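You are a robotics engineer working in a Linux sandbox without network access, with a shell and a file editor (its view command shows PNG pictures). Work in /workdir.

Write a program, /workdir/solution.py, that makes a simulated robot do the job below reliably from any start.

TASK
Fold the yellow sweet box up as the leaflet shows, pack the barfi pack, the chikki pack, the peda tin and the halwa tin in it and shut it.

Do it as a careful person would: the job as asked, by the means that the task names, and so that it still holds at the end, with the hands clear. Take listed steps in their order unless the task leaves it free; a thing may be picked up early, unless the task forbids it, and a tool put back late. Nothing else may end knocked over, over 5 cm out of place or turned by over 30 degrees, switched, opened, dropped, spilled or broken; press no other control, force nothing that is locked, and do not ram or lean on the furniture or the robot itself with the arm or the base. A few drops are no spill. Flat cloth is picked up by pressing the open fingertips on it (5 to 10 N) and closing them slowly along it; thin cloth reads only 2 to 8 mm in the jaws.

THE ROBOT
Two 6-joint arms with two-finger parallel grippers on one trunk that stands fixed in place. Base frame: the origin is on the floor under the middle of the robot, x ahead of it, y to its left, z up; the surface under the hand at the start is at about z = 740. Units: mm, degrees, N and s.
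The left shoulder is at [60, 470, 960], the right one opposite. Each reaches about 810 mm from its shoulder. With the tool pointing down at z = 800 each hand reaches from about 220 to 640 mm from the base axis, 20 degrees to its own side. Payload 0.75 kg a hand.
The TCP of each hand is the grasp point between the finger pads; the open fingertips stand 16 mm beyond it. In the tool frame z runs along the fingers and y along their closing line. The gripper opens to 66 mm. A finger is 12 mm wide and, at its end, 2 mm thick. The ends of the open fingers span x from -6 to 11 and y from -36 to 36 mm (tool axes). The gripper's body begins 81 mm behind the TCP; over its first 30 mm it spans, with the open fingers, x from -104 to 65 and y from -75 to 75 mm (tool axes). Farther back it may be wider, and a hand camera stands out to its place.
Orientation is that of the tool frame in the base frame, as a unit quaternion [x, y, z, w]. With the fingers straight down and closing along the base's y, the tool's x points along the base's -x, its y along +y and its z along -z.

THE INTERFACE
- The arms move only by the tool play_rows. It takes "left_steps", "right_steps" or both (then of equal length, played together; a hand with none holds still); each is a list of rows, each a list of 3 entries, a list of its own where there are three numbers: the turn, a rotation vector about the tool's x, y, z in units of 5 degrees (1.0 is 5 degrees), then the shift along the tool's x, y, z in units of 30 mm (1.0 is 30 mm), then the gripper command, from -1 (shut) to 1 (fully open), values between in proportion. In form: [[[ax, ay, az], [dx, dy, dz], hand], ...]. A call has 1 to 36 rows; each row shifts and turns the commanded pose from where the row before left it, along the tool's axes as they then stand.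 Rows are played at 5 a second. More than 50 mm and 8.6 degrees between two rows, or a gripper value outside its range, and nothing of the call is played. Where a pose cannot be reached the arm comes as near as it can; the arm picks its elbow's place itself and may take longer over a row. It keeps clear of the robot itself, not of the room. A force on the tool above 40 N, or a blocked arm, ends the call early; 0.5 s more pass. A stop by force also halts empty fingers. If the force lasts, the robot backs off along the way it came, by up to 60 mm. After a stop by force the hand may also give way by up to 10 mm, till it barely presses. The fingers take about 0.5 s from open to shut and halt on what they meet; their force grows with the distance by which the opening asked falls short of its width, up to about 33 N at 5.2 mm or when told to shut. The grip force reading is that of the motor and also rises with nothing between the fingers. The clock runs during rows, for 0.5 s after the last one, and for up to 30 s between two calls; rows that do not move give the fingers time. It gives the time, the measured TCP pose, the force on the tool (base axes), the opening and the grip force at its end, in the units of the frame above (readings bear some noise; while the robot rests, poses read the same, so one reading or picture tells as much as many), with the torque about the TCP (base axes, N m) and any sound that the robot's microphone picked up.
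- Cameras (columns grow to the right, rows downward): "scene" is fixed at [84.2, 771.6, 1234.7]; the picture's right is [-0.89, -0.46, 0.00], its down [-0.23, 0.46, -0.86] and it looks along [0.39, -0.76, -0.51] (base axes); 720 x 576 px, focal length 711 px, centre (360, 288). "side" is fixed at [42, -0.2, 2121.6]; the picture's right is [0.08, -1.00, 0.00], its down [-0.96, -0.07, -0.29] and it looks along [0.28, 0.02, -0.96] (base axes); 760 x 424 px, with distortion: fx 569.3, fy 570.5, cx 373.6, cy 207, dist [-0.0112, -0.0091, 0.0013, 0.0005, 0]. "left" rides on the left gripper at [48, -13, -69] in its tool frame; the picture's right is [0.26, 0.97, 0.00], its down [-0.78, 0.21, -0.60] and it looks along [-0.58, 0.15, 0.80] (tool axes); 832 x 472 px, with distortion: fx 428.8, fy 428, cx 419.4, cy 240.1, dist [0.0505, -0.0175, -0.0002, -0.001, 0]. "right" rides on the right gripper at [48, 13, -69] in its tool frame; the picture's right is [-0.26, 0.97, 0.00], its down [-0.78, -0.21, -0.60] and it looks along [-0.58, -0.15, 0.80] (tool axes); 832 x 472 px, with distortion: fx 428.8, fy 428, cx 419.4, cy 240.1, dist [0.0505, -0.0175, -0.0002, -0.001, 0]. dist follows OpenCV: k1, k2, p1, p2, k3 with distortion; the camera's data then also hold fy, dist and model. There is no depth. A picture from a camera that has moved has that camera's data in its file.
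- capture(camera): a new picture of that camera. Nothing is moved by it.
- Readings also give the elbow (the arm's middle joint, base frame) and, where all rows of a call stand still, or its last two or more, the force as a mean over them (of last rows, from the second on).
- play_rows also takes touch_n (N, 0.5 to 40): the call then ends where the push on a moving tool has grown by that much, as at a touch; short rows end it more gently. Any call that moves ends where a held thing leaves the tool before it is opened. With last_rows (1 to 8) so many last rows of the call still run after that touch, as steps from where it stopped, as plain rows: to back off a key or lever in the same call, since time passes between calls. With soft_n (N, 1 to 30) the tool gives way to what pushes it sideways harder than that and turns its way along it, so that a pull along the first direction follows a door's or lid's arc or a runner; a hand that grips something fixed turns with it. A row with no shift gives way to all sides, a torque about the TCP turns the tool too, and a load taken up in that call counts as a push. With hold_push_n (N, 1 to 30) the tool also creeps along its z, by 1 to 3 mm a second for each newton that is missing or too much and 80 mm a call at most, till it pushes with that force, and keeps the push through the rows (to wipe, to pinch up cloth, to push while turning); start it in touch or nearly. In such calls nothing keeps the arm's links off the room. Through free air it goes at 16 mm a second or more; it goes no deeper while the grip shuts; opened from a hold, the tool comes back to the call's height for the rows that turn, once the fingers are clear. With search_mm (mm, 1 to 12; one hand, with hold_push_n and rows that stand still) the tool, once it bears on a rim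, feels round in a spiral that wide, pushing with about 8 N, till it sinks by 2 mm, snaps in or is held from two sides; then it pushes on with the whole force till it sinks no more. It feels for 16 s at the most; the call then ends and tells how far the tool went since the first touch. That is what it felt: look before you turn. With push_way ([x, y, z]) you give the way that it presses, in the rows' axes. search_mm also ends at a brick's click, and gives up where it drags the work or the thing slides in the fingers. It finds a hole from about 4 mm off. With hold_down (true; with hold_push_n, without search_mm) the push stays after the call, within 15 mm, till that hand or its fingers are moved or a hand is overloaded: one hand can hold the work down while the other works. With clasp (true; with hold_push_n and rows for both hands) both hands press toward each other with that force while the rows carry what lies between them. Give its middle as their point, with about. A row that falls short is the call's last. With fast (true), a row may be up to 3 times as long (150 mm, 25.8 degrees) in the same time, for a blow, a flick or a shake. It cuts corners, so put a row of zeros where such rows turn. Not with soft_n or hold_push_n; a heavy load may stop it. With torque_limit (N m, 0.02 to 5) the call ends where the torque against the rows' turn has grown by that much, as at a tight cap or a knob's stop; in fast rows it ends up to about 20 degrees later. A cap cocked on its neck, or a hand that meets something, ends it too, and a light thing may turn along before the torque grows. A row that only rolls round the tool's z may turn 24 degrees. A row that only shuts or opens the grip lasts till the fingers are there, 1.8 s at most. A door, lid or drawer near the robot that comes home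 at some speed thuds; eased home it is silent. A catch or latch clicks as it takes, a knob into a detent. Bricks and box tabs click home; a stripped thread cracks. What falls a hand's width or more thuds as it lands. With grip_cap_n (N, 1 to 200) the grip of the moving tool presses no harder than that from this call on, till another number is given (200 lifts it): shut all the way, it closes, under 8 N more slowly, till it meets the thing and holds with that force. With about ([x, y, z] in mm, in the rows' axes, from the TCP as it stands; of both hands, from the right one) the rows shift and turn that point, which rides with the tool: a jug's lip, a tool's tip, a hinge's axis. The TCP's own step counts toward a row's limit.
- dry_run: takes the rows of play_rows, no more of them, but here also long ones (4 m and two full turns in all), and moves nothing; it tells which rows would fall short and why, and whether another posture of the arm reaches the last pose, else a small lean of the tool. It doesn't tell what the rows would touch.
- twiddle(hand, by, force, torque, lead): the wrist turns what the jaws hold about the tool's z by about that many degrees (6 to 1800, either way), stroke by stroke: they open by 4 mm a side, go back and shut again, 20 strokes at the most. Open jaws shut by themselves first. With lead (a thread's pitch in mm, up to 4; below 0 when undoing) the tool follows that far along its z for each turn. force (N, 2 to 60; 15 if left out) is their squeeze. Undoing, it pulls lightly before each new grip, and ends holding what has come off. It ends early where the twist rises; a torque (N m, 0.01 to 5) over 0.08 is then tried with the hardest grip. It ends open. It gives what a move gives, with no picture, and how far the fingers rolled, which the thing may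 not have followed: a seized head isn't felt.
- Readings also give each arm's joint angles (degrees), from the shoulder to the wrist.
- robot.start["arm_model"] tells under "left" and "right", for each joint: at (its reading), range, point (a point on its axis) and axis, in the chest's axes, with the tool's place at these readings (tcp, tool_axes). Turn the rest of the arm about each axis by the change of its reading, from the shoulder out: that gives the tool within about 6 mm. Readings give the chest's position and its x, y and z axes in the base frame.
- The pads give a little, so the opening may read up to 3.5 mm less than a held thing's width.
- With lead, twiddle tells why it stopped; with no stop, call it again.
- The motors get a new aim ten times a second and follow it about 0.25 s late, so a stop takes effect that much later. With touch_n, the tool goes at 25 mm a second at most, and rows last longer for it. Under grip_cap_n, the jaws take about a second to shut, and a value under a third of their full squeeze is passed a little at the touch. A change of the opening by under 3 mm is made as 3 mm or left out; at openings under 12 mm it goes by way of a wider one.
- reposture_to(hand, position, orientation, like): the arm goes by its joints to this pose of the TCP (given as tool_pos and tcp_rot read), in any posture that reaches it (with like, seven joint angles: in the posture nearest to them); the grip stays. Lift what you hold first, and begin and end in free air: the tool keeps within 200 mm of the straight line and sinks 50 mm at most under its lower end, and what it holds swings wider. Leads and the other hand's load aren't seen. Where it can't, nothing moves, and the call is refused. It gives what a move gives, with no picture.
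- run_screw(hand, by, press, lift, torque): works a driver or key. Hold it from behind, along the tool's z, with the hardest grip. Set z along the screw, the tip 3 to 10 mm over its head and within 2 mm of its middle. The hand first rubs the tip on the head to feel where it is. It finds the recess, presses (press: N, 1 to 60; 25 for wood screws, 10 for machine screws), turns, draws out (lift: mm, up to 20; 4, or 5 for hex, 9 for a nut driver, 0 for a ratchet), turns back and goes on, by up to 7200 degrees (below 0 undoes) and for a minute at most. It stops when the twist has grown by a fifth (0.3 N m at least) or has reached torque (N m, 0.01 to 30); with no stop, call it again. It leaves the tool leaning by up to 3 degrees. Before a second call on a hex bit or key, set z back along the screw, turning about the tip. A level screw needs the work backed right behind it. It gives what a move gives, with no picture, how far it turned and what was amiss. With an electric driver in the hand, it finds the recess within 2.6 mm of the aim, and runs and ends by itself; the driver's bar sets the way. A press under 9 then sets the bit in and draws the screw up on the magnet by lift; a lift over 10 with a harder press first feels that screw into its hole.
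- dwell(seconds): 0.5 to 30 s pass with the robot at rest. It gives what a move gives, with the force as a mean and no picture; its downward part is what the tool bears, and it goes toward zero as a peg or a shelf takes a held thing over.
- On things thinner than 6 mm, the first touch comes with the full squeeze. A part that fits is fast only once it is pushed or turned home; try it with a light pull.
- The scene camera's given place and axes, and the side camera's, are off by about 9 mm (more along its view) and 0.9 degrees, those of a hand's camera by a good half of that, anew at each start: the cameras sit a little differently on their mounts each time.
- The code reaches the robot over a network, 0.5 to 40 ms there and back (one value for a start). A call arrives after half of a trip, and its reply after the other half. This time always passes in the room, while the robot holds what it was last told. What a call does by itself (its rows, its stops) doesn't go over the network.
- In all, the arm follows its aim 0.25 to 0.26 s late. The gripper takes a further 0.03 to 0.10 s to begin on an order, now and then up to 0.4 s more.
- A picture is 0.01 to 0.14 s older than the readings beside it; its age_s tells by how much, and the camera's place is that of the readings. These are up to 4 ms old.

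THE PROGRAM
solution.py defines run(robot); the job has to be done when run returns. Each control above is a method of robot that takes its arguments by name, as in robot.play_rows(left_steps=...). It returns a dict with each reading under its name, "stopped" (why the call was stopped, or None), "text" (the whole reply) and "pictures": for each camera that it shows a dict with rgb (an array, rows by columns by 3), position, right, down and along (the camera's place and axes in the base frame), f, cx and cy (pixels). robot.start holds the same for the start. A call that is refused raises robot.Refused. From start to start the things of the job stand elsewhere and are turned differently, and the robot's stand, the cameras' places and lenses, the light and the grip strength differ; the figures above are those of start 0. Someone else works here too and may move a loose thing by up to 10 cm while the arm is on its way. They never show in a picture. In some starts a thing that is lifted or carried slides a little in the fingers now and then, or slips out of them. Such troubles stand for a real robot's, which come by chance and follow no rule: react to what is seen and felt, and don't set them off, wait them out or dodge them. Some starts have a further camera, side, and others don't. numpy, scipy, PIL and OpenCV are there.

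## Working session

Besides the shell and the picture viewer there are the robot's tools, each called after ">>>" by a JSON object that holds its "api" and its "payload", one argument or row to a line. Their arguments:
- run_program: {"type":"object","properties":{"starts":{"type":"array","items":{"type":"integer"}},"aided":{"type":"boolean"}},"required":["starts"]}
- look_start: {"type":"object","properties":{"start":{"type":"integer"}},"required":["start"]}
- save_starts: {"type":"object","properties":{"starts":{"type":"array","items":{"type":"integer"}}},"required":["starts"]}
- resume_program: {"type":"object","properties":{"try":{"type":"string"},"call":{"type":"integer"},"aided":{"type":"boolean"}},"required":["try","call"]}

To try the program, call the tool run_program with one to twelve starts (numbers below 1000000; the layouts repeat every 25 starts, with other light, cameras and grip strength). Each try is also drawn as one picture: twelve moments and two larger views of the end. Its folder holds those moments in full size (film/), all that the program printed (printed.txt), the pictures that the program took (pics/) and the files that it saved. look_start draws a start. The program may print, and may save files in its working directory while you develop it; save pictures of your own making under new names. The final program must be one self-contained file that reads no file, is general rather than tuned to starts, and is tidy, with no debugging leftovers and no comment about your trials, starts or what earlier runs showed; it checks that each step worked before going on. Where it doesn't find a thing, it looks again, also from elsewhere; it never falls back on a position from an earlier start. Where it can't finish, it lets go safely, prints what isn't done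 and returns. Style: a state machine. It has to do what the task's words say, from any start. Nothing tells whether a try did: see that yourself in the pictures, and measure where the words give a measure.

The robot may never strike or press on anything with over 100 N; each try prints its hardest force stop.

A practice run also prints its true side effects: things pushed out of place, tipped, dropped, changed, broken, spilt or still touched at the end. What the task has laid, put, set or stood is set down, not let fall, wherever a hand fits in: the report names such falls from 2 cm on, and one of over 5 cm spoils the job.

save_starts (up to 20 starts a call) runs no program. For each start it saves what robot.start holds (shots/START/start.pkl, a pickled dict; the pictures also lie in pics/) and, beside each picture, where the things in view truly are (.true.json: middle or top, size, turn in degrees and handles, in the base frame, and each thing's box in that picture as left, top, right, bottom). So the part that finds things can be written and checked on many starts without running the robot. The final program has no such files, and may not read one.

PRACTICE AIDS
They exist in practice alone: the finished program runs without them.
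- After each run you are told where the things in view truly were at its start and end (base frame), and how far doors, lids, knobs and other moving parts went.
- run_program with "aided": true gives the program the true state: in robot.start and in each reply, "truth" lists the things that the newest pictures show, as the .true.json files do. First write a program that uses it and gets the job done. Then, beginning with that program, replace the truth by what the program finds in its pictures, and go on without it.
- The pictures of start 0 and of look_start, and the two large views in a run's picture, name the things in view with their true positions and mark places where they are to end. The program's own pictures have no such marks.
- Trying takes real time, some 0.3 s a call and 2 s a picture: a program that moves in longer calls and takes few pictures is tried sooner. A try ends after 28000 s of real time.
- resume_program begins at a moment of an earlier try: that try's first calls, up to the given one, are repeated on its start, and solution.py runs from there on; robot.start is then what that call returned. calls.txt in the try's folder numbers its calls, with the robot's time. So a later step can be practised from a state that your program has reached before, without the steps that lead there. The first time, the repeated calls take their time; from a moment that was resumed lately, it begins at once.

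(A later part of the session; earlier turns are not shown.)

```bash
cd /workdir; cat src/i_job.py; cat dev/e31.py; cat dev/mk.sh; cat dev/x4.py
```

```text
# ---------------------------------------------------------------- the job

MIDDLE = np.array([400.0, 0.0, TABLE])
FOR_WALLS, FOR_LID, FOR_PACKING = (397, -30), (400, -60), (370, 15)     # where the box is worked on: x, and y towards the lid
SIDES = {"near": -1, "far": 1}
BERTHS = ((35, -16, 0), (-36, -17, 0), (30, 37, 90), (-30, 37, 90))     # x, y and heading of each sweet in the box


class Job:
    """The states of the job. Each one does one thing, looks at what came of it and returns the state to go on with."""

    def __init__(self, robot):
        self.rig = Rig(robot)
        self.eyes = Eyes(self.rig)
        self.sweets = list_sweets()
        self.hands = self.porter = self.table_ends = None
        self.state = self.find_blank
        self.tries, self.doubts, self.fold_to, self.locked = Counter(), {}, {}, ()

    def work(self):
        stopped = False
        while self.state:
            try:
                if stopped:
                    self.recover()
                    stopped = False
                self.state = self.state()
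            except Stopped:
                stopped = True

    def attempt(self, what, limit):
        """Counts a try, and returns how many went before it."""
        self.tries[what] += 1
        if self.tries[what] > limit:
            raise Trouble("could not " + what)
        return self.tries[what] - 1

    def recover(self):
        self.attempt("move the arms freely", 40)
        self.let_go()
        if self.porter:
            self.look()

    def let_go(self):
        for sweet in self.sweets:
            if sweet.held_by:
                self.porter.set_down(sweet)
        if self.hands:
            self.hands.let_go(HANDS)

    def stand_aside(self, hands):
        self.rig.rise(hands, 190)
        self.rig.travel({hand: Spot((380, -370 * SIGN[hand], TABLE + 230), DOWN, 66) for hand in hands})

    # ------------------------------------------------------------ looking

    def expect(self, name, angle, doubt):
        """Notes what the next move should make of a crease, and returns its angle so far."""
        before, self.hands.angles[name], self.doubts[name] = self.hands.angles[name], angle, doubt
        return before

    def look(self):
        """Looks at the box from both ends and from the side, and finds its place and the angles of its creases."""
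        hands, eyes = self.hands, self.eyes
        lengthwise = hands.frame.local(hands.surface())[:, 1]
        targets = {hands.front: min(lengthwise.min() + 130, 20), hands.back: max(lengthwise.max() - 130, -20)}
        hands.part()
        self.rig.travel({hand: eyes.spot(hand, hands.frame.place((0, y, 20)), -90 * SIGN[hand], 38, 340) for hand, y in targets.items()})
        fit = self.fit([eyes.take(name) for name in (*HANDS, "scene")])
        if fit.agreement < 0.6:
            self.attempt("make out the box", 6)
            self.stand_aside(HANDS)
            fit = max(fit, self.fit([eyes.take(name) for name in (*HANDS, "scene")]), key=lambda fit: fit.agreement)
        hands.frame, hands.angles = fit.box()
        hands.angles.update({name: 88.0 for name in EARS if hands.angles[name] > 55})      # folded in, they hardly show
        self.doubts = {name: 40.0 for name in EARS if hands.angles[PANELS[name][0]] > 45}

    def fit(self, views):
        """The box as the views show it: as expected, else pushed out of place, else folded otherwise."""
        best = None
        for frame_doubt, least in (((8, 8, 4), 2.0), ((45, 45, 15), 2.0), ((20, 20, 8), 20.0)):
            fit = Fit(views, best.box()[0] if best else self.hands.frame, self.hands.angles, frame_doubt,
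                      {name: self.doubts.get(name, least) for name in CREASES if name not in self.locked})
            fit.search()
            fit.refine()
            if not best or fit.agreement > best.agreement + 0.04:
                best = fit
            if best.agreement > 0.88:
                break
        return best

    def in_box(self, place):
        return bool(np.all(np.abs(self.hands.frame.local(np.r_[place, 0])[:2]) < (68, 56))) and self.hands.angles["front"] > 60

    def peer(self, sweet, place, distance):
        """What a hand's camera finds of the sweet when it looks at that place."""
        hand, inside = hand_for(sweet.place if sweet.place is not None and abs(place[1]) < 130 else place), self.in_box(place)
        target = np.r_[place, TABLE + 12]
        away = shoulder(hand) - target
        bearing = np.degrees(np.arctan2(away[1], away[0]))
        sights = [(bearing + turn, slope, distance + more) for slope in ((12, 20) if inside else (35, 20, 50))
                  for more in (0, 60) for turn in (0, 30, -30, 60, -60, 90, -90, 120, -120)]
        sight = self.rig.choose(hand, lambda sight: [self.eyes.spot(hand, target, *sight)], sights,
                                [self.porter.obstacles(None), self.rig.aimed(other(hand)).points()])
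        self.hands.approach(hand, self.eyes.spot(hand, target, *sight))
        return sweet.finds(self.eyes.take(hand), CARD * inside)

    def likely_places(self, sweet):
        if sweet.place is not None:
            yield sweet.place, 200
        self.stand_aside(HANDS)
        for miss, pose in sweet.finds(self.eyes.take("scene"))[:2]:
            if miss < 12:
                yield pose[:2], 200
        yield self.hands.frame.origin[:2], 260
        for y, x in itertools.product((380, -380, 150, -150), (340, 560)):
            yield np.array([x, y], float), 330

    def locate(self, sweet):
        """Finds the sweet from close by: where it was, else where the fixed camera shows it, else anywhere on the table."""
        for place, distance in self.likely_places(sweet):
            for _ in range(3):
                finds = self.peer(sweet, place, distance)
                if not finds or finds[0][0] > 9:
                    break
                miss, pose = finds[0]
                if miss < (6 if self.in_box(place) else 3) and np.linalg.norm(pose[:2] - place) < 30:
                    sweet.place, sweet.yaw, sweet.viewed, sweet.packed = pose[:2], pose[2], True, self.in_box(pose[:2])
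                    return
                place, distance = pose[:2], 200
        raise Trouble("could not find the " + sweet.name)

    # ------------------------------------------------------------ keeping the place of work in order

    def station(self, place):
        return Frame(place[0], place[1] * self.hands.frame.lid_side, 0.0, self.hands.frame.lid_side)

    def intrusions(self, sweet, places):
        """How far the sweet, at each of these places, would reach into the room that the box and the fingers along its edges need."""
        hands, walls, rolled = self.hands, self.station(FOR_WALLS), {"front": 90, "top": 90, "inner": 90}
        zones = [(surface(self.station(FOR_PACKING), {**rolled, "near wing": 90, "far wing": 90, "flap": 55}), 15)]
        if hands.angles["flap"] < 48:
            zones += [(surface(self.station(FOR_LID), rolled), 38)]
        if hands.angles["front"] < 60:
            zones += [(surface(walls, {"lid": 90}), 38), (surface(walls, {}), 15)]
            zones += [(surface(hands.frame.towards(walls, part), {}), 4) for part in np.linspace(0.1, 0.9, 9)]
        return np.max([sweet.radius + margin - cdist(places, points[:, :2]).min(1) for points, margin in zones], axis=0)

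    def in_the_way(self, sweet):
        return not sweet.packed and self.intrusions(sweet, [sweet.place])[0] > 0

    def put_by(self, sweet):
        """Takes the sweet to a free place beside the work, no further out than the table is known to go."""
        side = np.sign(sweet.place[1])
        places = np.array([(x, side * y) for x in range(290, 560, 15) for y in np.arange(self.table_ends[side], 245, -12)])
        places = places[cdist(places, [each.place for each in self.sweets if each is not sweet]).min(1) > 85]
        costs = 30 * np.maximum(self.intrusions(sweet, places) + 8, 0) + cdist(places, [sweet.place, (440, 330 * side)]).sum(1)
        goals = []
        for place in places[np.argsort(costs)[:40]]:
            if len(goals) < 3 and all(np.linalg.norm(place - goal) > 40 for goal, _ in goals):
                goals.append((place, None))
        leans = [(0, 0)] + [(along, across) for lean in (8, 16, 24, 32) for along in (lean, -lean) for across in (0, 6, -6)]
        plan = self.porter.plan(sweet, goals, leans, 0.0)
        if plan:
            self.porter.carry(sweet, plan)
        else:
            self.porter.draw_in(sweet, self.table_ends[side])

    def settled(self, station):
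        """True if the box stands at that station with no sweet in its way; else does one thing about it."""
        hands, goal = self.hands, self.station(station)
        for sweet in self.sweets:
            if self.in_the_way(sweet) and self.tries["clear the " + sweet.name] < 3:
                self.attempt("clear the " + sweet.name, 3)
                self.locate(sweet)
                if self.in_the_way(sweet):
                    self.put_by(sweet)
                    self.locate(sweet)
                self.look()
                return False
        move, slack = (hands.slide, (10, 10, 4)) if hands.angles["front"] > 80 else (hands.drag, (12, 20, 6))
        leniency = 1 + self.tries["bring the box to its place of work"] / 12
        if np.all(np.abs([*(hands.frame.origin - goal.origin)[:2], hands.frame.yaw]) < leniency * np.array(slack)):
            return True
        self.attempt("bring the box to its place of work", 20)
        move(goal)
        hands.frame = goal
        self.look()
        return False

    def prised(self, hand, names, point, out, length, held_at):
        """True if these creases stand open enough for a finger to get behind the flap; else prises it up."""
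        if sum(self.hands.angles[name] for name in names) > 12:
            return True
        tilts = (1.3, 1.3, 0.5, 2.1)
        tilt = tilts[self.attempt("prise up the " + names[0], 9) % len(tilts)]
        for name in names:
            self.expect(name, 24 / len(names), 12)
        self.hands.hold(other(hand), 0, held_at, (40, 34, 28))
        self.hands.prise(hand, Crease(self.hands.frame, point, out, length), tilt)
        self.look()
        return False

    def inner_wall_prised(self):
        return self.hands.angles["front"] > 12 or self.prised(self.hands.front, ["inner", "top"], (0, -125.5), (0, -1), 51.5, 100)

    def fold(self, hand, name, crease, rest, first_to, *how):
        """Folds a flap over so that it comes to rest at about the angle 'rest'; further than before, if it fell short."""
        self.attempt("fold the " + name, 5)
        angle = self.expect(name, rest, 30)
        to = min(self.fold_to[name] + 1.3 * (rest - angle), 172) if name in self.fold_to and angle > rest - 20 else first_to
        self.fold_to[name] = to
        self.hands.fold(hand, crease, angle, to, *how)

    # ------------------------------------------------------------ states

    def find_blank(self):
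        self.attempt("find the flat box", 4)
        self.stand_aside(HANDS)
        views, fits = [self.eyes.take("scene", (0.01, 0.01))], []
        if self.tries["find the flat box"] > 2:
            self.rig.travel({hand: self.eyes.spot(hand, MIDDLE, -90 * SIGN[hand], 38, 420) for hand in HANDS})
            views = [self.eyes.take(hand, (8, 3)) for hand in HANDS]
        for lid_side in (1, -1):
            guesses = [Fit(views, Frame(*MIDDLE[:2], yaw, lid_side), {}, (70, 70, 25), {}) for yaw in (-60, 0, 60)]
            fits.append(min(guesses, key=Fit.search).refine())
        best = max(fits, key=lambda fit: fit.agreement)
        if best.agreement < 0.65:
            return self.find_blank
        frame = best.box()[0]
        if cos(frame.yaw) < 0:
            frame = Frame(*frame.origin[:2], wrap(frame.yaw + 180), -frame.lid_side)
        self.hands = Hands(self.rig, frame)
        return self.calibrate

    def calibrate(self):
        """Pictures of the flat blank from many sides tell how far the arms and cameras are off their readings."""
        rig, eyes, frame, sightings = self.rig, self.eyes, self.hands.frame, []
        for hand in HANDS:
            for spot in eyes.survey(hand, frame, 14):
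                rig.travel({hand: spot})
                seen = sighting(eyes.take(hand, (15, 4)), frame)
                if seen:
                    sightings.append((hand, rig.arms[hand].q, *seen))
            self.stand_aside([hand])
        view = eyes.take("scene", (0.01, 0.01))
        check = Fit([view], frame, {}, (40, 40, 15), {})
        check.search()
        moved = np.linalg.norm(check.refine().box()[0].origin - frame.origin) > 4 and self.tries["find the flat box"] < 3
        if moved or min(sum(seen[0] == hand for seen in sightings) for hand in HANDS) < 8:
            return self.find_blank
        self.hands.frame = eyes.calibrate(sightings, frame, view)
        return self.find_sweets

    def find_sweets(self):
        view = self.eyes.take("scene")
        self.porter = Porter(self.hands, self.eyes, self.sweets, find_leaflet(view))
        for sweet in self.sweets:
            sweet.place = next((pose[:2] for miss, pose in sweet.finds(view) if miss < 12), None)
        return self.view_sweets

    def view_sweets(self):
        for sweet in self.sweets:
            if not sweet.viewed:
                self.locate(sweet)
        self.table_ends = {side: max(350, *(side * sweet.place[1] for sweet in self.sweets)) for side in (-1, 1)}
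        self.look()
        return self.fold_sides

    def fold_sides(self):
        hands = self.hands
        if not (self.settled(FOR_WALLS) and self.inner_wall_prised()
                and all(self.prised(hands.front, [name + " side"], (81.6 * side, -45), (side, 0), 51, 58) for name, side in SIDES.items())):
            return self.fold_sides
        low = {name + " side": side for name, side in SIDES.items() if hands.angles[name + " side"] < 86}
        if not low:
            return self.fold_ears
        hands.hold(hands.back, 0, 45)
        for name, side in low.items():
            self.fold(hands.front, name, Crease(hands.frame, (81.6 * side, -25), (side, 0), 51), 91, 157, (-10, -15, -20, -25), 8, 9)
        self.look()
        return self.fold_sides

    def fold_ears(self):
        for side, end in (("far", "front"), ("near", "front"), ("near", "back"), ("far", "back")):
            name = "%s %s ear" % (side, end)
            if self.hands.angles[name] < 55:
                if self.settled(FOR_WALLS):
                    self.attempt("fold the " + name, 4)
                    self.expect(name, 88, 40)
                    self.hands.fold_ear(SIDES[side], 1 if end == "back" else -1)
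                    self.look()
                return self.fold_ears
        return self.roll_front

    def roll_front(self):
        hands = self.hands
        if hands.angles["front"] > 84 and (self.rig.clicks or self.tries["lock the front wall"] > 3):
            self.locked = ("front", "top", "inner", "near front ear", "far front ear")
< truncated lines 302-315 >
...ised():
            self.attempt("lock the front wall", 7)
            self.rig.clicks = 0
            try:
                hands.roll()
                hands.seat()
            finally:
                for name, sprung in (("front", 52), ("top", 25), ("inner", 80)):
                    self.expect(name, 90 if self.rig.clicks else sprung, 30)
            self.look()
        return self.roll_front

    def fold_wings(self):
        hands = self.hands
        wings = {name + " wing": side for name, side in SIDES.items()}
        low = [name for name in wings if hands.angles[name] < 90.5 - 1.5 * self.tries["fold the " + name]]
        high = [name for name in wings if hands.angles[name] > 100 and self.tries["ease the " + name] < 3]
        if not low and not high and hands.angles["flap"] > 48:
            return self.raise_lid
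        if (self.settled(FOR_LID) and all(self.prised(hands.back, [name], (77.1 * wings[name], 204), (wings[name], 0), 42.5, 100) for name in low)
                and self.prised(hands.back, ["flap"], (0, 255.6), (0, 1), 42.2, 40)):
            hands.hold(hands.front, 0, 140, (28, 22, 34))
            for name in low + high:
                crease = Crease(hands.frame, (77.1 * wings[name], 208), (wings[name], 0), 42.5)
                if name in low:
                    self.fold(hands.back, name, crease, 96, 156, (10, 15, 20, 25), 8, 5)
                self.expect(name, 95, 20)
                hands.ease(hands.back, crease, 95 if name in low else 90 - 8 * self.attempt("ease the " + name, 3))
            if hands.angles["flap"] <= 48:
                self.fold(hands.back, "flap", Crease(hands.frame, (0, 255.6), (0, 1), 42.2), 58, 112, (0, -8, 8, -16, 16), 3, 4)
            self.look()
        return self.fold_wings

    def raise_lid(self):
        if self.hands.angles["back"] > 18:
            return self.pack
        if self.settled(FOR_PACKING):
            self.attempt("raise the lid", 4)
            try:
                self.hands.raise_lid()
            finally:
                self.expect("back", 30, 15)
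                self.expect("lid", 2, 6)
            self.look()
        return self.raise_lid

    def pack(self):
        for sweet, (x, y, turn) in zip(self.sweets, BERTHS):
            if not sweet.packed:
                self.locate(sweet)
                if not sweet.packed:
                    self.attempt("pack the " + sweet.name, 7)
                    frame = self.hands.frame
                    plan = self.porter.plan(sweet, [(frame.place((x, y, 0))[:2], frame.yaw + turn)],
                                            [(along, 0) for along in (0, -8, 8, -16, 16, -24, 24)], CARD)
                    self.stand_aside([other(hand_for(sweet.place))])
                    if plan:
                        self.porter.carry(sweet, plan)
                    else:
                        self.put_by(sweet)
                    self.look()
                return self.pack
        return self.shut

    def shut(self):
        angles = self.hands.angles
        if angles["back"] > 84 and angles["back"] + angles["lid"] > 176:
            self.stand_aside(HANDS)
            return None
        if self.settled(FOR_PACKING):
            self.attempt("shut the lid", 4)
            try:
                self.hands.shut()
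            finally:
                for name in ("back", "lid", "flap"):
                    self.expect(name, 90, 30)
            self.rig.wait(5)
            self.look()
        return self.shut


def run(robot):
    job = Job(robot)
    try:
        job.work()
    except (Trouble, robot.Refused) as trouble:
        print("Stopped in the step '%s': %s." % (job.state.__name__.replace("_", " "), trouble))
        print("Not packed: %s. The box is not shut." % (", ".join(sweet.name for sweet in job.sweets if not sweet.packed) or "nothing"))
        try:
            job.let_go()
            job.stand_aside(HANDS)
        except (Stopped, robot.Refused):
            print("The hands could not be taken clear.")
    else:
        print("The box is folded, packed and shut.")
LOUD=1; STRICT=0
def prepare(job):
    move=Rig.move; k=[0]
    def mv(s,paths,*a,**kw):
        move(s,paths,*a,**kw)
        F=[f for f in traceback.extract_stack() if f.name in('shut','approach','look')]
        if F and F[-1].name=='shut':
            k[0]+=1; say(k[0],F[-1].line[:50],tr(job,'back','lid','flap'),*[(job.hands.frame.local(s.actual(h).tip)).round() for h in paths])
    Rig.move=mv
    def f(): job.hands.shut(); say(tr(job,'back','lid','flap'))
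    once(job,f)
#!/bin/sh
# mk.sh "python lines to append"  -> dev build
cd /workdir && (cat src/*.py dev/x4.py; printf '%s\n' "$1") > solution.py && python3 -m py_compile solution.py


# ================================================================ DEV ONLY
import pickle, sys, os, io, time, traceback
np.set_printoptions(precision=1, suppress=True, linewidth=220)
def mock(): return 'MOCK' in globals()
say=print
def print(*a):
    if mock() or globals().get('LOUD'): say(*a)
    else:
        t=' '.join(map(str,a))
        if t.startswith(('! T','DONE','until')) or 'stopped' in t or 'reach' in t: say(t[:100])
    if not mock():
        with open('trace.txt','a') as f: say(*a,file=f)
TN={'front':'front wall','top':'wall top','inner':'inner wall','back':'back wall','lid':'lid','flap':'lid flap'}
def truth_name(n,ls):
    if n in TN: return TN[n]
    side,part=n.split(' ',1); return ('right ' if (side=='far')==(ls>0) else 'left ')+part.replace('wing','lid wing')
AB=lambda n:''.join(w[0] for w in n.split()) if ' ' in n else n[:2]
class Proxy:
    def __init__(s,robot): s.r=robot; s.start=robot.start; s.Refused=robot.Refused; s.n=0; s.T={}; s.fresh=set(); s.take(robot.start); s.pics=[]
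    def take(s,r):
        for t in r.get('truth',[]):
            n=t['name'].replace('yellow sweet box','').strip() or 'box'; s.T[n]=t; s.fresh.add(n)
    def __getattr__(s,name):
        def call(**k):
            r=getattr(s.r,name)(**k); s.n+=1; s.take(r)
            extra=[l for l in r.get('text','').split('\n') if l and not l.startswith(('left_','right_','time_s','chest','truth','stops so far','left joints','right joints'))] if name!='capture' else []
            fr=[f.name for f in traceback.extract_stack()[-9:-1] if f.name not in ('play','move','go','run','work','call','note')][-3:]
            if not mock():
                if extra: print(s.n,fr[-1],'>>',' | '.join(e[:110] for e in extra))
                with open('log.txt','a') as f: f.write('%d %s %s %s\n'%(s.n,name[:4],'.'.join(fr),' '.join('%s F%s w%.0f g%.0f'%(h[0],np.round(r[h+'_wrist_force']).astype(int),r[h+'_width'],r[h+'_gripper_force']) for h in HANDS) if name!='capture' else k))
            return r
        return call
_play=Rig.play
def play(s,steps,free=False,**o):
    d=zmin=mg=xmin=lf=bx=1e9
    for i in range(max(len(p) for p in steps.values())):
        T={}
        for h,a in s.arms.items():
            q,op,_=steps[h][min(i,len(steps[h])-1)] if h in steps else (a.aim,a.opening,0)
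            T[h]=Spot(*a.tip(q),op); mg=min(mg,joint_room(q))
        for h,g in (HANDS,HANDS[::-1]):
            X=T[h].points(); d=min(d,T[g].distance(X)); zmin=min(zmin,X[48:,2].min()-TABLE); xmin=min(xmin,X[:,0].min())
            if JOB.porter and len(JOB.porter.leaflet): lf=min(lf,T[h].distance(JOB.porter.leaflet))
    if d<6 or zmin<8 or mg<-4.5 or xmin<172 or lf<10: print('  !call %d hands %.0f table %.0f margin %.0f x %.0f leaflet %.0f'%(s.robot.n+1,d,zmin,mg,xmin,lf),*[f.name for f in traceback.extract_stack()[-6:-1] if f.name not in ('move','go')][-3:])
    try: _play(s,steps,free and not mock(),**o)
    finally:
        if mock():
            for h in steps: s.arms[h].q=s.arms[h].aim.copy(); s.arms[h].width=max(9,s.arms[h].opening)
            s.clicks=2
        else:
            with open('log.txt','a') as f: f.write('      '+' '.join('%s e%s'%(h[0],((s.actual(h).tip-Spot(*s.arms[h].tip(steps[h][-1][0]),0).tip)@(JOB.hands.frame.axes if JOB.hands else np.eye(3))).round(1)) for h in steps)+'\n')
Rig.play=play
def snapshot(job):
    rig=job.rig
    return dict(arms={h:dict(a.__dict__) for h,a in rig.arms.items()},clicks=rig.clicks,eyes={k:v for k,v in job.eyes.__dict__.items() if k!='rig'},
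        frame=job.hands and (*job.hands.frame.origin[:2],job.hands.frame.yaw,job.hands.frame.lid_side),angles=job.hands and dict(job.hands.angles),porter=job.porter and job.porter.leaflet,
        sweets=[(w.place,w.yaw,w.packed) for w in job.sweets],tries=dict(job.tries),doubts=dict(job.doubts),fold_to=dict(job.fold_to),locked=job.locked,table_ends=job.table_ends,state=job.state.__name__,n=rig.robot.n,T=rig.robot.T)
def restore(job,d):
    for h in HANDS: job.rig.arms[h].__dict__.update(d['arms'][h])
    job.rig.clicks=d['clicks']; job.eyes.__dict__.update(d['eyes']); job.rig.robot.n=d['n']; job.rig.robot.T=dict(d['T'],**job.rig.robot.T)
    if d['frame']: job.hands=Hands(job.rig,Frame(*d['frame'])); job.hands.angles=d['angles']
    if d['porter'] is not None: job.porter=Porter(job.hands,job.eyes,job.sweets,d['porter'])
    for w,x in zip(job.sweets,d['sweets']): w.place,w.yaw,w.packed=x
    job.tries=Counter(d['tries']); job.doubts=d['doubts']; job.fold_to=d['fold_to']; job.locked=d.get('locked',()); job.table_ends=d.get('table_ends',{-1:350,1:350}); job.state=getattr(job,d['state'])
def true_frame(T,ls):
    b=T['box']; return Frame(b['centre'][0],b['centre'][1],b['yaw'] if ls>0 else wrap(b['yaw']+180),ls)
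class Done(Exception): pass
class Dev(Job):
    shown={}
    def __setattr__(s,k,v):
        s.__dict__[k]=v
        if k=='state' and v and 'locked' in s.__dict__ and not mock():
            pickle.dump(snapshot(s),open('st%03d.pkl'%s.rig.robot.n,'wb'))
            if v.__name__!=s.shown.get('state'): s.shown['state']=v.__name__; print(s.rig.robot.n,'==',v.__name__,'t=%.0f'%s.rig.reply['time_s'])
        if k=='state' and v and v.__name__==globals().get('UNTIL'): raise Done
    def fit(s,views):
        h=s.hands; before=dict(frame=(*h.frame.origin[:2],h.frame.yaw,h.frame.lid_side),angles=dict(h.angles),doubts=dict(s.doubts))
        fit=Job.fit(s,views); f,a=fit.box(); R=s.rig.robot; T=R.T; out=[]
        pickle.dump(dict(before,views=[v.raw for v in views],T=T,fresh=R.fresh),open('look%03d.pkl'%R.n,'wb'))
        for n in CREASES:
            t=T.get(truth_name(n,f.lid_side),{}).get('now') if truth_name(n,f.lid_side) in R.fresh else None
            if abs(a[n]-s.shown.get(n,0))>3 or (t is not None and abs(a[n]-t)>3 and abs(a[n]-t-s.shown.get(n+'e',0))>2):
                s.shown[n]=a[n]; out.append('%s=%.0f'%(AB(n),a[n])+('' if t is None else '(%.0f)'%t)); s.shown[n+'e']=0 if t is None else a[n]-t
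        e=''
        if 'box' in T: g=true_frame(T,f.lid_side); e='e%.1f,%.1f,%.1f'%(*(f.origin-g.origin)[:2],f.yaw-g.yaw)+(' tilt%d'%T['box']['tilt'] if T['box']['tilt'] else '')
        print(R.n,'look %.2f [%.0f %.0f %.0f]'%(fit.agreement,*f.origin[:2],f.yaw),e,*out); R.fresh=set()
        if globals().get('STRICT',1) and (fit.agreement<0.5 or T.get('box',{}).get('tilt',0)>8): raise Done
        return fit
    def recover(s):
        Job.recover(s); s.state=s.state
    def peer(s,sweet,place,distance):
        F=Job.peer(s,sweet,place,distance); t=s.rig.robot.T.get(sweet.name)
        pickle.dump(dict(view=LAST[0],name=sweet.name,T=s.rig.robot.T),open('peer%03d.pkl'%s.rig.robot.n,'wb'))
        print(s.rig.robot.n,'peer',sweet.name[:5],place.round(),*['%.1f:%s'%(m,x.round()) for m,x in F[:2]],*(['e',F[0][1][:2]-t['centre'][:2],'' if sweet.round else round(wrap(2*(F[0][1][2]-t['yaw']))/2),'z',t['centre'][2]-740,'t',t['tilt']] if F and t else []))
        return F
_st=Porter.offset
def still(s,hand,sweet):
    F=sweet.finds(s.eyes.take(hand)); pickle.dump(dict(view=LAST[0],name=sweet.name,T=s.rig.robot.T),open('peer%03d.pkl'%s.rig.robot.n,'wb'))
    print(s.rig.robot.n,'above',sweet.name[:5],*['%.1f:%s %.0f'%(m,x[:2]-sweet.place,wrap(2*(x[2]-sweet.yaw))/2) for m,x in F[:2]]); return _st(s,hand,sweet)
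Porter.offset=still
_init=Stopped.__init__
def sinit(s,*a):
    _init(s,*a)
    if not a[0].startswith(('stopped','a pose')): print(JOB.rig.robot.n,'stopped:',a[0])
Stopped.__init__=sinit
LAST=[None]
_view=Eyes.view
def view(s,name,picture,doubt):
    v=_view(s,name,picture,doubt); p=dict(picture,rgb=cv2.imencode('.png',picture['rgb'])[1]); v.raw=LAST[0]=(p,v.position,v.axes,doubt,np.packbits(v.hidden)); return v
Eyes.view=view
class Mocked(Job):
    def fit(s,views):
        class F:
            agreement=1
            def box(_): return s.hands.frame,s.hands.angles
        s.rig.clicks=1; return F()
    def peer(s,sweet,place,distance):
        sweet.finds=lambda *a:[(0,np.r_[sweet.place,sweet.yaw])]; return Job.peer(s,sweet,place,distance)
    def find_blank(s):
        s.stand_aside(HANDS); T=s.rig.robot.T; s.hands=Hands(s.rig,true_frame(T,1 if abs(T['box']['yaw'])<90 else -1)); s.eyes.take=lambda *a:None
        for w in s.sweets: w.place,w.yaw=np.array(T[w.name]['centre'][:2]),T[w.name]['yaw']
        for h in HANDS:
            for spot in s.eyes.survey(h,s.hands.frame,14): s.rig.travel({h:spot})
            s.stand_aside([h])
        p=s.rig.robot.start['pictures']['scene']; s.porter=Porter(s.hands,s.eyes,s.sweets,find_leaflet(View(p,np.array(p['position'],float),camera_axes(p),(1,1)))); s.porter.holds=lambda *a:True; s.porter.offset=lambda *a:np.zeros(3); s.porter.release=lambda w,spot,r=s.porter.release:(setattr(s.rig.arms[w.held_by],'width',w.width),r(w,spot))
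        return s.view_sweets
    def put_by(s,w): a=w.place; Job.put_by(s,w); print('pick put_by',s.state.__name__,w.name,a,w.place,'intr',s.intrusions(w,[a,w.place]))
def run(robot):
    global JOB
    if 'RESUME' in globals() and not mock(): Eyes.__init__=lambda s,rig:setattr(s,'rig',rig)
    JOB=job=(Mocked if mock() else Dev)(Proxy(robot))
    if 'RESUME' in globals() and not mock(): restore(job,min((pickle.load(open(f if f[0]=='/' else '/workdir/runs/%s/st%03d.pkl'%(f.split(':')[0],int(f.split(':')[1])),'rb')) for f in RESUME.split()),key=lambda d:sum(np.abs(d['arms'][h]['q']-job.rig.arms[h].q).sum() for h in HANDS)))
    if 'prepare' in globals(): prepare(job)
    try: job.work(); print('DONE',job.rig.robot.n,'t=%.0f'%job.rig.reply['time_s'],{k:v for k,v in job.tries.items() if v>1})
    except Done: print('until',job.rig.robot.n)
    except Trouble as t: print('! TROUBLE',t); job.let_go(); job.stand_aside(HANDS)
def tr(job,*names,cams=('scene','left','right')):
    R=job.rig.robot; R.fresh=set(); N=[truth_name(n,job.hands.frame.lid_side) for n in names]
    for cam in cams:
        R.capture(camera=cam)
        if all(n in R.fresh for n in N): break
    return ' '.join('%s=%.0f%s'%(AB(a),R.T[n]['now'],'' if n in R.fresh else '?') for a,n in zip(names,N))
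def once(job,f):
    def exp():
        try: f()
        except Stopped as e: say('STOP',str(e)[:80])
    job.state=exp
```

```bash
cd /workdir; cat src/a_geom.py src/b_arm.py src/c_rig.py src/d_box.py
```

```text
import itertools
import re
from collections import Counter

import cv2
import numpy as np
from scipy.optimize import least_squares
from scipy.spatial.distance import cdist
from scipy.spatial.transform import Rotation

TABLE = 740.0
HANDS = ("left", "right")
SIGN = {"left": -1, "right": 1}
DOWN = np.diag([-1.0, 1.0, -1.0])
UP = np.array([0.0, 0.0, 1.0])
BENCH = 172.0           # the hands keep ahead of this x, clear of the robot's own stand
LEAFLET = 580.0         # and, over the box, short of the leaflet, which slopes back from beyond this x


class Trouble(Exception):
    """The job cannot go on."""


class Stopped(Exception):
    """The robot broke off a move."""


def other(hand):
    return HANDS[1 - HANDS.index(hand)]


# ---------------------------------------------------------------- geometry

def rot_y(a):
    c, s = cos(a), sin(a)
    return np.array([[c, 0, s], [0, 1, 0], [-s, 0, c]])


def rot_z(a):
    c, s = cos(a), sin(a)
    return np.array([[c, -s, 0], [s, c, 0], [0, 0, 1]])


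def rot(vector):
    """Rotation matrix of a rotation vector in degrees."""
    return cv2.Rodrigues(np.radians(np.asarray(vector, float)))[0]


def rot_vector(matrix):
    return np.degrees(Rotation.from_matrix(matrix).as_rotvec())


def cos(a):
    return np.cos(np.radians(a))


def sin(a):
    return np.sin(np.radians(a))


def heading(a):
    return np.array([cos(a), sin(a), 0.0])


def wrap(a):
    return (a + 180.0) % 360.0 - 180.0


def attitude(lean_x, lean_y, facing):
    """Fingers down, the body leaning towards +x and +y, the camera side at the bearing 'facing'."""
    return rot([-lean_y, lean_x, 0]) @ rot_z(facing - 180.0) @ DOWN


# ---------------------------------------------------------------- arms

UPPER, FORE, TO_TCP, TO_TIP = 305.94, 300.0, 199.7, 215.7
STIFFNESS = np.array([130.0, 250.0, 230.0, 35.0, 80.0, 15.0])       # N m per radian
# An arm's errors: joint offsets (6), camera shift (3) and turn (3), sag per N m (4), shoulder shift (3) and tilt (2).
ARM_DOUBT = np.repeat([3.0, 5.0, 0.5, 0.2, 2.0, 0.4], [6, 3, 3, 4, 3, 2])

# The hand as boxes (low and high corner) in tool axes, from the point between the fingertips.
HAND_BOXES = np.array([[(-30, -75, -122), (24, 75, -92)],           # rail
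                       [(20, -28, -102), (66, 28, -74)],            # camera
                       [(-104, -28, -156), (-30, 28, -104)],        # housing
                       [(-33, -33, -245), (33, 33, -122)]], float)  # motor and wrist
# A finger's sections: distance from its end, half width, inner and outer face.
FINGER = np.array([(0, 6, 0, 2), (20, 12, 2, 11), (40, 18, 3.5, 21), (55, 25, 5, 26), (70, 30, 6, 29), (92, 24, 8, 29)], float)


def finger_points(opening, side, sections=FINGER):
    return np.array([(x * half, side * (opening / 2 + y), -back) for back, half, inner, outer in sections
                     for x in (-1, 1) for y in (inner, outer)])


def hand_points(opening):
    """Points spread over the hand's outside, in tool axes."""
    points = [finger_points(opening, -1), finger_points(opening, 1)]
    for low, high in HAND_BOXES:
        grid = [np.linspace(a, b, int((b - a) / 30) + 2) for a, b in zip(low, high)]
        points.append(np.stack(np.meshgrid(*grid), -1).reshape(-1, 3))
    return np.vstack(points)


def distance_to_hand(points, tip, tool, opening):
    """Distance of each point from a hand at that pose; 0 or less inside it."""
    p = (points - tip) @ tool
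    middle, half = HAND_BOXES.mean(1), (HAND_BOXES[:, 1] - HAND_BOXES[:, 0]) / 2
    gaps = np.abs(p[:, None] - middle) - half
    body = (np.linalg.norm(np.maximum(gaps, 0), axis=2) + np.minimum(gaps.max(2), 0)).min(1)
    back, across = -p[:, 2], np.abs(p[:, 1]) - opening / 2
    width, inner, outer = (np.interp(back, FINGER[:, 0], FINGER[:, k]) for k in (1, 2, 3))
    gaps = np.c_[np.abs(p[:, 0]) - width, np.maximum(inner - across, across - outer), np.maximum(-back, back - 92)]
    return np.minimum(body, np.linalg.norm(np.maximum(gaps, 0), axis=1) + np.minimum(gaps.max(1), 0))


def shoulder(hand):
    return np.array([60.0, -470.0 * SIGN[hand], 960.0])


def forward(hand, q):
    """Wrist point, tool axes, elbow point and joint axes at the joint angles q."""
    s = SIGN[hand]
    waist = rot_z(s * q[0])
    elbow = shoulder(hand) + waist @ rot_y(q[1]) @ [60.0, 0, 300.0]
    fore = waist @ rot_y(q[1] + q[2])
    rolled = fore @ rot_z(s * q[3])
    tool = rolled @ rot_y(q[4]) @ rot_z(s * q[5])
    axes = np.array([[0, 0, s], waist[:, 1], waist[:, 1], s * fore[:, 2], rolled[:, 1], s * tool[:, 2]])
    return elbow + FORE * fore[:, 2], tool, elbow, axes


def inverse(hand, wrist, tool, near=None):
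    """Joint angles for a wrist point and tool axes; a point too far off is pulled into reach."""
    s = SIGN[hand]
    d = wrist - shoulder(hand)
    length = np.linalg.norm(d)
    bearing, slope = np.degrees(np.arctan2(d[1], d[0])), np.degrees(np.arccos(d[2] / length))
    length = np.clip(length, 60.0, UPPER + FORE - 4)
    upper = slope - np.degrees(np.arccos((UPPER ** 2 + length ** 2 - FORE ** 2) / (2 * UPPER * length)))
    fore = slope + np.degrees(np.arccos((FORE ** 2 + length ** 2 - UPPER ** 2) / (2 * FORE * length)))
    w = (rot_z(bearing) @ rot_y(fore)).T @ tool
    q = np.array([s * bearing, upper - 11.31, fore - upper + 11.31,
                  s * np.degrees(np.arctan2(w[1, 2], w[0, 2])),
                  np.degrees(np.arccos(np.clip(w[2, 2], -1, 1))),
                  s * np.degrees(np.arctan2(w[2, 1], -w[2, 0]))])
    if near is not None:
        other = np.r_[q[:3], wrap(q[3] + 180), -q[4], wrap(q[5] + 180)]
        if np.abs(other - near).sum() < np.abs(q - near).sum():
            return other
    return q


def joint_room(q):
    """How far the joints are from their ends, from the stretched arm and from the straight wrist."""
    return min(2 * (68 - q[1]), q[2] - 28, 168 - abs(q[3]), 1.5 * (q[4] - 10), 1.5 * (120 - q[4]), 1.5 * (170 - abs(q[5])))


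def gravity_torque(hand, q):
    wrist, tool, elbow, axes = forward(hand, q)
    top = shoulder(hand)
    moments = [0.8 * (elbow - top) / 2 + 0.7 * ((elbow + wrist) / 2 - top) + wrist + 90 * tool[:, 2] - top,
               0.7 * (wrist - elbow) / 2 + wrist + 90 * tool[:, 2] - elbow, 90 * tool[:, 2], 90 * tool[:, 2]]
    return np.array([0.0] + [9.81e-3 * (m[0] * a[1] - m[1] * a[0]) for m, a in zip(moments, axes[1:5])] + [0.0])


class Arm:
    """One arm: what it reads, where it truly is, and the rows that bring its fingertips to a pose."""

    def __init__(self, hand, reading):
        self.hand = hand
        self.errors = np.zeros(len(ARM_DOUBT))
        self.lead_up = np.array([0.12, -0.16, 0.18, 0.13, 0.07, 0.3])
        self.lead_down = np.array([-0.12, -1.58, -0.6, -0.17, -0.29, -0.3])
        self.going_up = np.zeros(6, bool)
        self.run = np.zeros(6)          # how far each joint has gone since it last turned back
        self.opening = reading[hand + "_width"]
        self.read(reading)
        self.adopt()
        self.commanded = (self.read_tcp, self.read_tool)

    def read(self, reading):
        listed = np.array(reading[self.hand + "_joint angles"], float)[[0, 1, 3, 4, 5, 6]]
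        self.read_tool = Rotation.from_quat(reading[self.hand + "_tcp_rot"]).as_matrix()
        self.read_tcp = np.array(reading[self.hand + "_tool_pos"], float)
        self.q = listed
        self.width = reading[self.hand + "_width"]
        self.squeeze = reading[self.hand + "_gripper_force"]
        self.force = np.array(reading[self.hand + "_wrist_force"], float)

    def adopt(self):
        """After a stop the robot holds the arm where it is: take the command that would do that for the present one."""
        self.commanded = self.command(self.q, (self.lead_up + self.lead_down) / 2)
        self.aim, self.push = self.q.copy(), np.zeros(3)
        self.lost = True                # the command is only known roughly, until the arm is sent to a pose outright

    def command(self, q, lead):
        """The TCP pose to ask for so that the joints, led by that much and sagging under the arm's weight, come to q."""
        sag = (0, 0.15, 0.1, 0.8, 0.24, 0) * (gravity_torque(self.hand, q) - (0, 6.5, 3.3, 0, 0, 0))
        wrist, tool, _, _ = forward(self.hand, q + lead - sag)
        return wrist + TO_TCP * tool[:, 2], tool

    def deviation(self, q, errors):
        return errors[:6] + np.r_[0, errors[12:16], 0] * gravity_torque(self.hand, q)

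    def wrist(self, q, errors):
        """True wrist point and tool axes at these joint readings."""
        wrist, tool, _, _ = forward(self.hand, q + self.deviation(q, errors))
        top, tilt = shoulder(self.hand), rot([*errors[19:21], 0])
        return top + errors[16:19] + tilt @ (wrist - top), tilt @ tool

    def tip(self, q):
        """True place of the point between the fingertips, and the true tool axes."""
        wrist, tool = self.wrist(q, self.errors)
        return wrist + TO_TIP * tool[:, 2], tool

    def joints_for(self, tip, tool, near=None):
        top, tilt = shoulder(self.hand), rot([*self.errors[19:21], 0])
        wrist = top + tilt.T @ (tip - TO_TIP * tool[:, 2] - top - self.errors[16:19])
        true = inverse(self.hand, wrist, tilt.T @ tool, near)
        return true - self.deviation(true - self.errors[:6], self.errors)

    def strain(self, q, force):
        """How far the soft joints must be commanded past q for the fingertips to push with that force."""
        wrist, tool, elbow, axes = forward(self.hand, q)
        levers = wrist + TO_TIP * tool[:, 2] - np.array([shoulder(self.hand)] * 2 + [elbow] + [wrist] * 3)
        return np.degrees(np.cross(axes, levers) @ force / 1000 / STIFFNESS)

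    def row(self, q, opening, push):
        """The row that takes the joints on to q, leading each by what its friction holds it back."""
        strain = self.strain(q, push)
        change = np.where(np.abs(q - self.aim) > 0.03, q - self.aim, strain - self.strain(q, self.push))
        going_up = np.where(np.abs(change) > 0.03, change > 0, self.going_up)
        self.run = np.where(going_up == self.going_up, self.run, 0) + np.abs(q - self.aim)
        self.going_up = going_up
        (old_tcp, old_tool), (tcp, tool) = self.commanded, self.command(q, np.where(going_up, self.lead_up, self.lead_down) + strain)
        shift, turn = old_tool.T @ (tcp - old_tcp), rot_vector(old_tool.T @ tool)
        part = 1 / max(1.0, np.linalg.norm(shift) / 49, np.linalg.norm(turn) / 8.5)
        self.commanded = (old_tcp + old_tool @ shift * part, old_tool @ rot(turn * part))
        self.aim, self.opening, self.push = q, opening, push
        return [(turn * part / 5).tolist(), (shift * part / 30).tolist(), float(np.clip(opening / 33.0 - 1, -1, 1))]

    def learn(self, gain):
        """After a move through free air, correct the leads by what the joints have missed."""
        miss = np.clip(self.aim - self.q, -1.0, 1.0) * np.where(self.run > 1.5, gain, 0.0)
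        self.lead_up = self.lead_up + miss * np.where(self.going_up, 1.0, 0.6)
        self.lead_down = self.lead_down + miss * np.where(self.going_up, 0.6, 1.0)


class Spot:
    """Where a hand is to be: the point between its fingertips, its axes, its opening and its push (N)."""

    def __init__(self, tip, tool, opening, push=(0.0, 0.0, 0.0)):
        self.tip, self.tool, self.opening = np.asarray(tip, float), tool, float(opening)
        self.push = np.asarray(push, float)

    def but(self, shift=(0, 0, 0), opening=None, push=None):
        return Spot(self.tip + shift, self.tool, self.opening if opening is None else opening,
                    self.push if push is None else push)

    def towards(self, end, part):
        turn = rot_vector(self.tool.T @ end.tool)
        return Spot(self.tip + (end.tip - self.tip) * part, self.tool @ rot(turn * part),
                    self.opening + (end.opening - self.opening) * part, self.push + (end.push - self.push) * part)

    def rows_to(self, end, step):
        turn = np.linalg.norm(rot_vector(self.tool.T @ end.tool))
        return int(max(np.linalg.norm(end.tip - self.tip) / step, turn / 5, np.linalg.norm(end.push - self.push) / 8,
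                       abs(end.opening - self.opening) / 25)) + 1

    def points(self):
        return self.tip + hand_points(self.opening) @ self.tool.T

    def distance(self, points):
        return distance_to_hand(points, self.tip, self.tool, self.opening).min()


class Rig:
    """Both arms: moves them through spots and keeps their readings."""

    def __init__(self, robot):
        self.robot = robot
        self.reply, self.clicks = robot.start, 0
        self.arms = {hand: Arm(hand, robot.start) for hand in HANDS}

    def aimed(self, hand):
        arm = self.arms[hand]
        return Spot(*arm.tip(arm.aim), arm.opening, arm.push)

    def actual(self, hand):
        arm = self.arms[hand]
        return Spot(*arm.tip(arm.q), arm.width)

    def line_steps(self, paths, step):
        """Joint angles, opening and push, row by row, for hands that pass through their spots in time together."""
        spots = {hand: [self.aimed(hand)] + list(path) for hand, path in paths.items()}
        steps = {hand: [] for hand in paths}
        for k in range(max(len(path) for path in paths.values())):
            legs = {hand: (path[min(k, len(path) - 1)], path[min(k + 1, len(path) - 1)]) for hand, path in spots.items()}
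            count = max(start.rows_to(end, step) for start, end in legs.values())
            for hand, (start, end) in legs.items():
                arm = self.arms[hand]
                for i in range(1, count + 1):
                    spot = start.towards(end, i / count)
                    q = arm.joints_for(spot.tip, spot.tool, steps[hand][-1][0] if steps[hand] else arm.aim)
                    steps[hand].append((q, spot.opening, spot.push))
        return steps

    def joint_steps(self, hand, spot, swerve):
        """The same for a hand whose joints all turn evenly, except that it keeps its height, keeps off the stand
        and swerves that far to its own side."""
        arm, start = self.arms[hand], self.aimed(hand)
        change = arm.joints_for(spot.tip, spot.tool) - arm.aim
        count = int(max(np.linalg.norm(spot.tip - start.tip) / 30, np.abs(change[3:]).sum() / 7, np.abs(change[:3]).sum() / 4)) + 1
        count, steps = count + swerve // 15, []
        for part in np.arange(1, count + 1) / count:
            q = arm.aim + change * part
            passed, bow = Spot(*arm.tip(q), spot.opening), sin(180 * part)
            shift = np.array([max(0.0, BENCH + 5 + 30 * bow - passed.points()[:, 0].min()), -SIGN[hand] * swerve * bow,
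                              max(0.0, min(start.tip[2], spot.tip[2]) - passed.tip[2])])
            steps.append((arm.joints_for(passed.tip + shift, passed.tool, q) if np.abs(shift).max() > 1 else q, spot.opening, spot.push))
        return steps

    def steps_past(self, hand, spot):
        """Joint steps that swerve no more than it takes to keep off the other hand."""
        resting = self.aimed(other(hand)).points()
        least = min(12.0, spot.distance(resting) - 3, self.aimed(hand).distance(resting) - 3)
        for swerve in (0, 30, 60, 90):
            steps = self.joint_steps(hand, spot, swerve)
            if all(Spot(*self.arms[hand].tip(q), opening).distance(resting) > least for q, opening, _ in steps):
                break
        return steps

    def play(self, steps, free=False, loaded=False, **options):
        """Plays the steps. Card that slips from between the fingers stops the robot too: unless loaded, it goes on from there."""
        count, done = max(len(path) for path in steps.values()) + 1, 0
        while done < count:
            rows = {hand + "_steps": [self.arms[hand].row(*path[min(i, len(path) - 1)])
                                      for i in range(done, min(count, done + 36))] for hand, path in steps.items()}
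            self.note(self.robot.play_rows(**rows, **options))
            why = self.reply["stopped"] or ("out of reach" in self.reply["text"] and "a pose was out of reach")
            if not why:
                done += 36
                continue
            holding = {hand: [(arm.aim, arm.opening, arm.push)] for hand, arm in self.arms.items() if hand not in steps and arm.push.any()}
            for arm in self.arms.values():
                arm.adopt()
            slip = re.search(r"row (\d+).*held thing left", why)
            if loaded or not slip:
                raise Stopped(why)
            if holding:
                self.play(holding)
            done = min(done + int(slip[1]), count - 1)
        for hand in steps:
            if free and not self.arms[hand].lost:
                self.arms[hand].learn(0.3)

    def move(self, paths, step=20.0, **options):
        self.play(self.line_steps(paths, step), **options)

    def go(self, hand, *spots, **options):
        self.move({hand: spots}, **options)

    def rise(self, hands, height):
        """Stop pushing, then go straight up until the fingertips are that high above the table."""
        spots = {hand: self.aimed(hand).but(push=(0, 0, 0)) for hand in hands}
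        paths = {hand: [spot, spot.but(UP * (TABLE + height - spot.tip[2]))] for hand, spot in spots.items()
                 if spot.tip[2] < TABLE + height - 5}
        if paths:
            self.move(paths)

    def travel(self, spots):
        """Through free air, joint by joint."""
        self.play({hand: self.joint_steps(hand, spot, 0) if len(spots) > 1 else self.steps_past(hand, spot)
                   for hand, spot in spots.items()}, free=True)
        for hand in spots:
            arm = self.arms[hand]
            if arm.lost:
                tcp, tool = arm.commanded
                self.note(self.robot.reposture_to(hand=hand, position=tcp.tolist(),
                                                  orientation=Rotation.from_matrix(tool).as_quat().tolist()))
                arm.lost = False

    def room(self, hand, spots, others=(), enough=-np.inf):
        """The least that the spots leave to the joints' ends, the table, the stand and the other things."""
        arm, least, q = self.arms[hand], np.inf, np.zeros(6)
        for spot in spots:
            points, q = spot.points(), q + wrap(arm.joints_for(spot.tip, spot.tool) - q)
            least = min(least, joint_room(q), points[48:, 2].min() - TABLE - 8,
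                        points[:, 0].min() - BENCH, *(spot.distance(body) - 5 for body in others))
            if least <= enough:
                break
        return least

    def choose(self, hand, spots_for, choices, others=None, least=-np.inf, ample=12.0):
        """The earliest of the choices whose spots leave ample room, else the one that leaves most, if that is enough."""
        others = [self.aimed(other(hand)).points()] if others is None else others
        best = (least, None)
        for choice in choices:
            room = self.room(hand, spots_for(choice), others, best[0])
            if room > best[0]:
                best = (room, choice)
            if room > ample:
                break
        return best[1]

    def wait(self, seconds):
        self.note(self.robot.dwell(seconds=seconds))

    def note(self, reply):
        self.reply = reply
        self.clicks += reply["text"].count("click")
        for arm in self.arms.values():
            arm.read(reply)


class Frame:
    """The box's frame on the table: x across it away from the robot, y towards the lid, z up."""

    def __init__(self, x, y, yaw, lid_side):
        self.origin = np.array([x, y, TABLE])
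        self.yaw, self.lid_side = yaw, lid_side
        self.axes = rot_z(yaw) @ np.diag([1.0, lid_side, 1.0])

    def place(self, points):
        return self.origin + np.asarray(points, float) @ self.axes.T

    def local(self, points):
        return (points - self.origin) @ self.axes

    def towards(self, end, part):
        x, y, _ = self.origin + (end.origin - self.origin) * part
        return Frame(x, y, self.yaw + (end.yaw - self.yaw) * part, self.lid_side)

    def tool(self, lean_x, lean_y, facing):
        return rot_z(self.yaw) @ attitude(lean_x, lean_y * self.lid_side, facing * self.lid_side)

    def spot(self, point, pose, opening=0.0, push=(0, 0, 0)):
        return Spot(self.place(point), self.tool(*pose), opening, self.axes @ push)


# ---------------------------------------------------------------- the box

def mirrored(outline):
    return [(-x, y) for x, y in outline]


def whole(half):
    return half + mirrored(half)[::-1]


def list_panels():
    """Each panel's parent, a point of its crease, the way out from the crease, and its outline on the flat blank."""
    panels = {
        "base": (None, (0, 0), (1, 0), whole([(81.6, -71.6), (81.6, 71.6)])),
        "front": ("base", (0, -71.6), (0, -1), whole([(83.1, -71.6), (83.1, -122.6)])),
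        "top": ("front", (0, -122.6), (0, -1), whole([(78.2, -122.6), (78.2, -129.4)])),
        "inner": ("top", (0, -129.4), (0, -1),
                  whole([(78, -129.4), (75, -176.7), (61, -176.7), (59.5, -179.8), (28.5, -179.8), (27, -176.7)])),
        "back": ("base", (0, 71.6), (0, 1), whole([(80.6, 71.6), (80.6, 122.6)])),
        "lid": ("back", (0, 122.6), (0, 1), whole([(77.1, 122.6), (77.1, 255.6)])),
        "flap": ("lid", (0, 255.6), (0, 1), whole([(72, 255.6), (60, 297.8)]))}
    for name, s in (("far", 1), ("near", -1)):
        for part, parent, (x, y), (dx, dy), outline in (
                ("side", "base", (81.6, 0), (1, 0), [(81.6, -68.2), (132.6, -68.2), (132.6, 68.2), (81.6, 68.2)]),
                ("front ear", name + " side", (107, -68.2), (0, -1),
                 [(84.3, -68.2), (84.3, -126.8), (120, -126.8), (130, -107), (130, -68.2)]),
                ("back ear", name + " side", (107, 68.2), (0, 1),
                 [(84.3, 68.2), (84.3, 125.3), (120, 125.3), (130, 106), (130, 68.2)]),
                ("wing", "lid", (77.1, 204), (1, 0),
                 [(77.1, 127.8), (88, 131.5), (99, 141), (110, 157), (119.4, 176), (119.4, 232), (77.1, 248.3)])):
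            panels[name + " " + part] = (parent, (s * x, y), (s * dx, dy), outline if s > 0 else mirrored(outline))
    return panels


PANELS = list_panels()
CREASES = [name for name in PANELS if name != "base"]
EARS = [name for name in PANELS if name.endswith("ear")]
CARD = 3.0
SLOT = [(26.7, -65.8), (63.2, -65.8), (63.2, -61.3), (26.7, -61.3)]


def folded(angles):
    """For each panel, the turn and the shift that take it from the flat blank to its place in the box's frame."""
    places = {}
    for name, (parent, point, out, _) in PANELS.items():
        turn, shift = places[parent] if parent else (np.eye(3), np.zeros(3))
        pivot = np.array([*point, CARD / 2])
        own = rot(np.array([out[1], -out[0], 0.0]) * angles.get(name, 0.0))
        places[name] = (turn @ own, shift + turn @ (pivot - own @ pivot))
    return places


def rim(outline, step):
    """Points along an outline on the flat blank."""
    corners = np.array(outline, float)
    points = [np.linspace(a, b, int(np.linalg.norm(b - a) / step) + 1, endpoint=False)
              for a, b in zip(corners, np.roll(corners, -1, 0))]
    return np.c_[np.vstack(points), np.full(sum(map(len, points)), CARD / 2)]


def spread(name):
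    """Points all over a panel, on the flat blank."""
    points = rim(PANELS[name][3], 12.0)
    return np.vstack([points.mean(0) + (points - points.mean(0))[::step] / step for step in (1, 2, 4)])


SPREADS = {name: spread(name) for name in PANELS}


def surface(frame, angles):
    """Points all over the box, in the base frame."""
    return frame.place(np.vstack([SPREADS[name] @ turn.T + shift for name, (turn, shift) in folded(angles).items()]))
```

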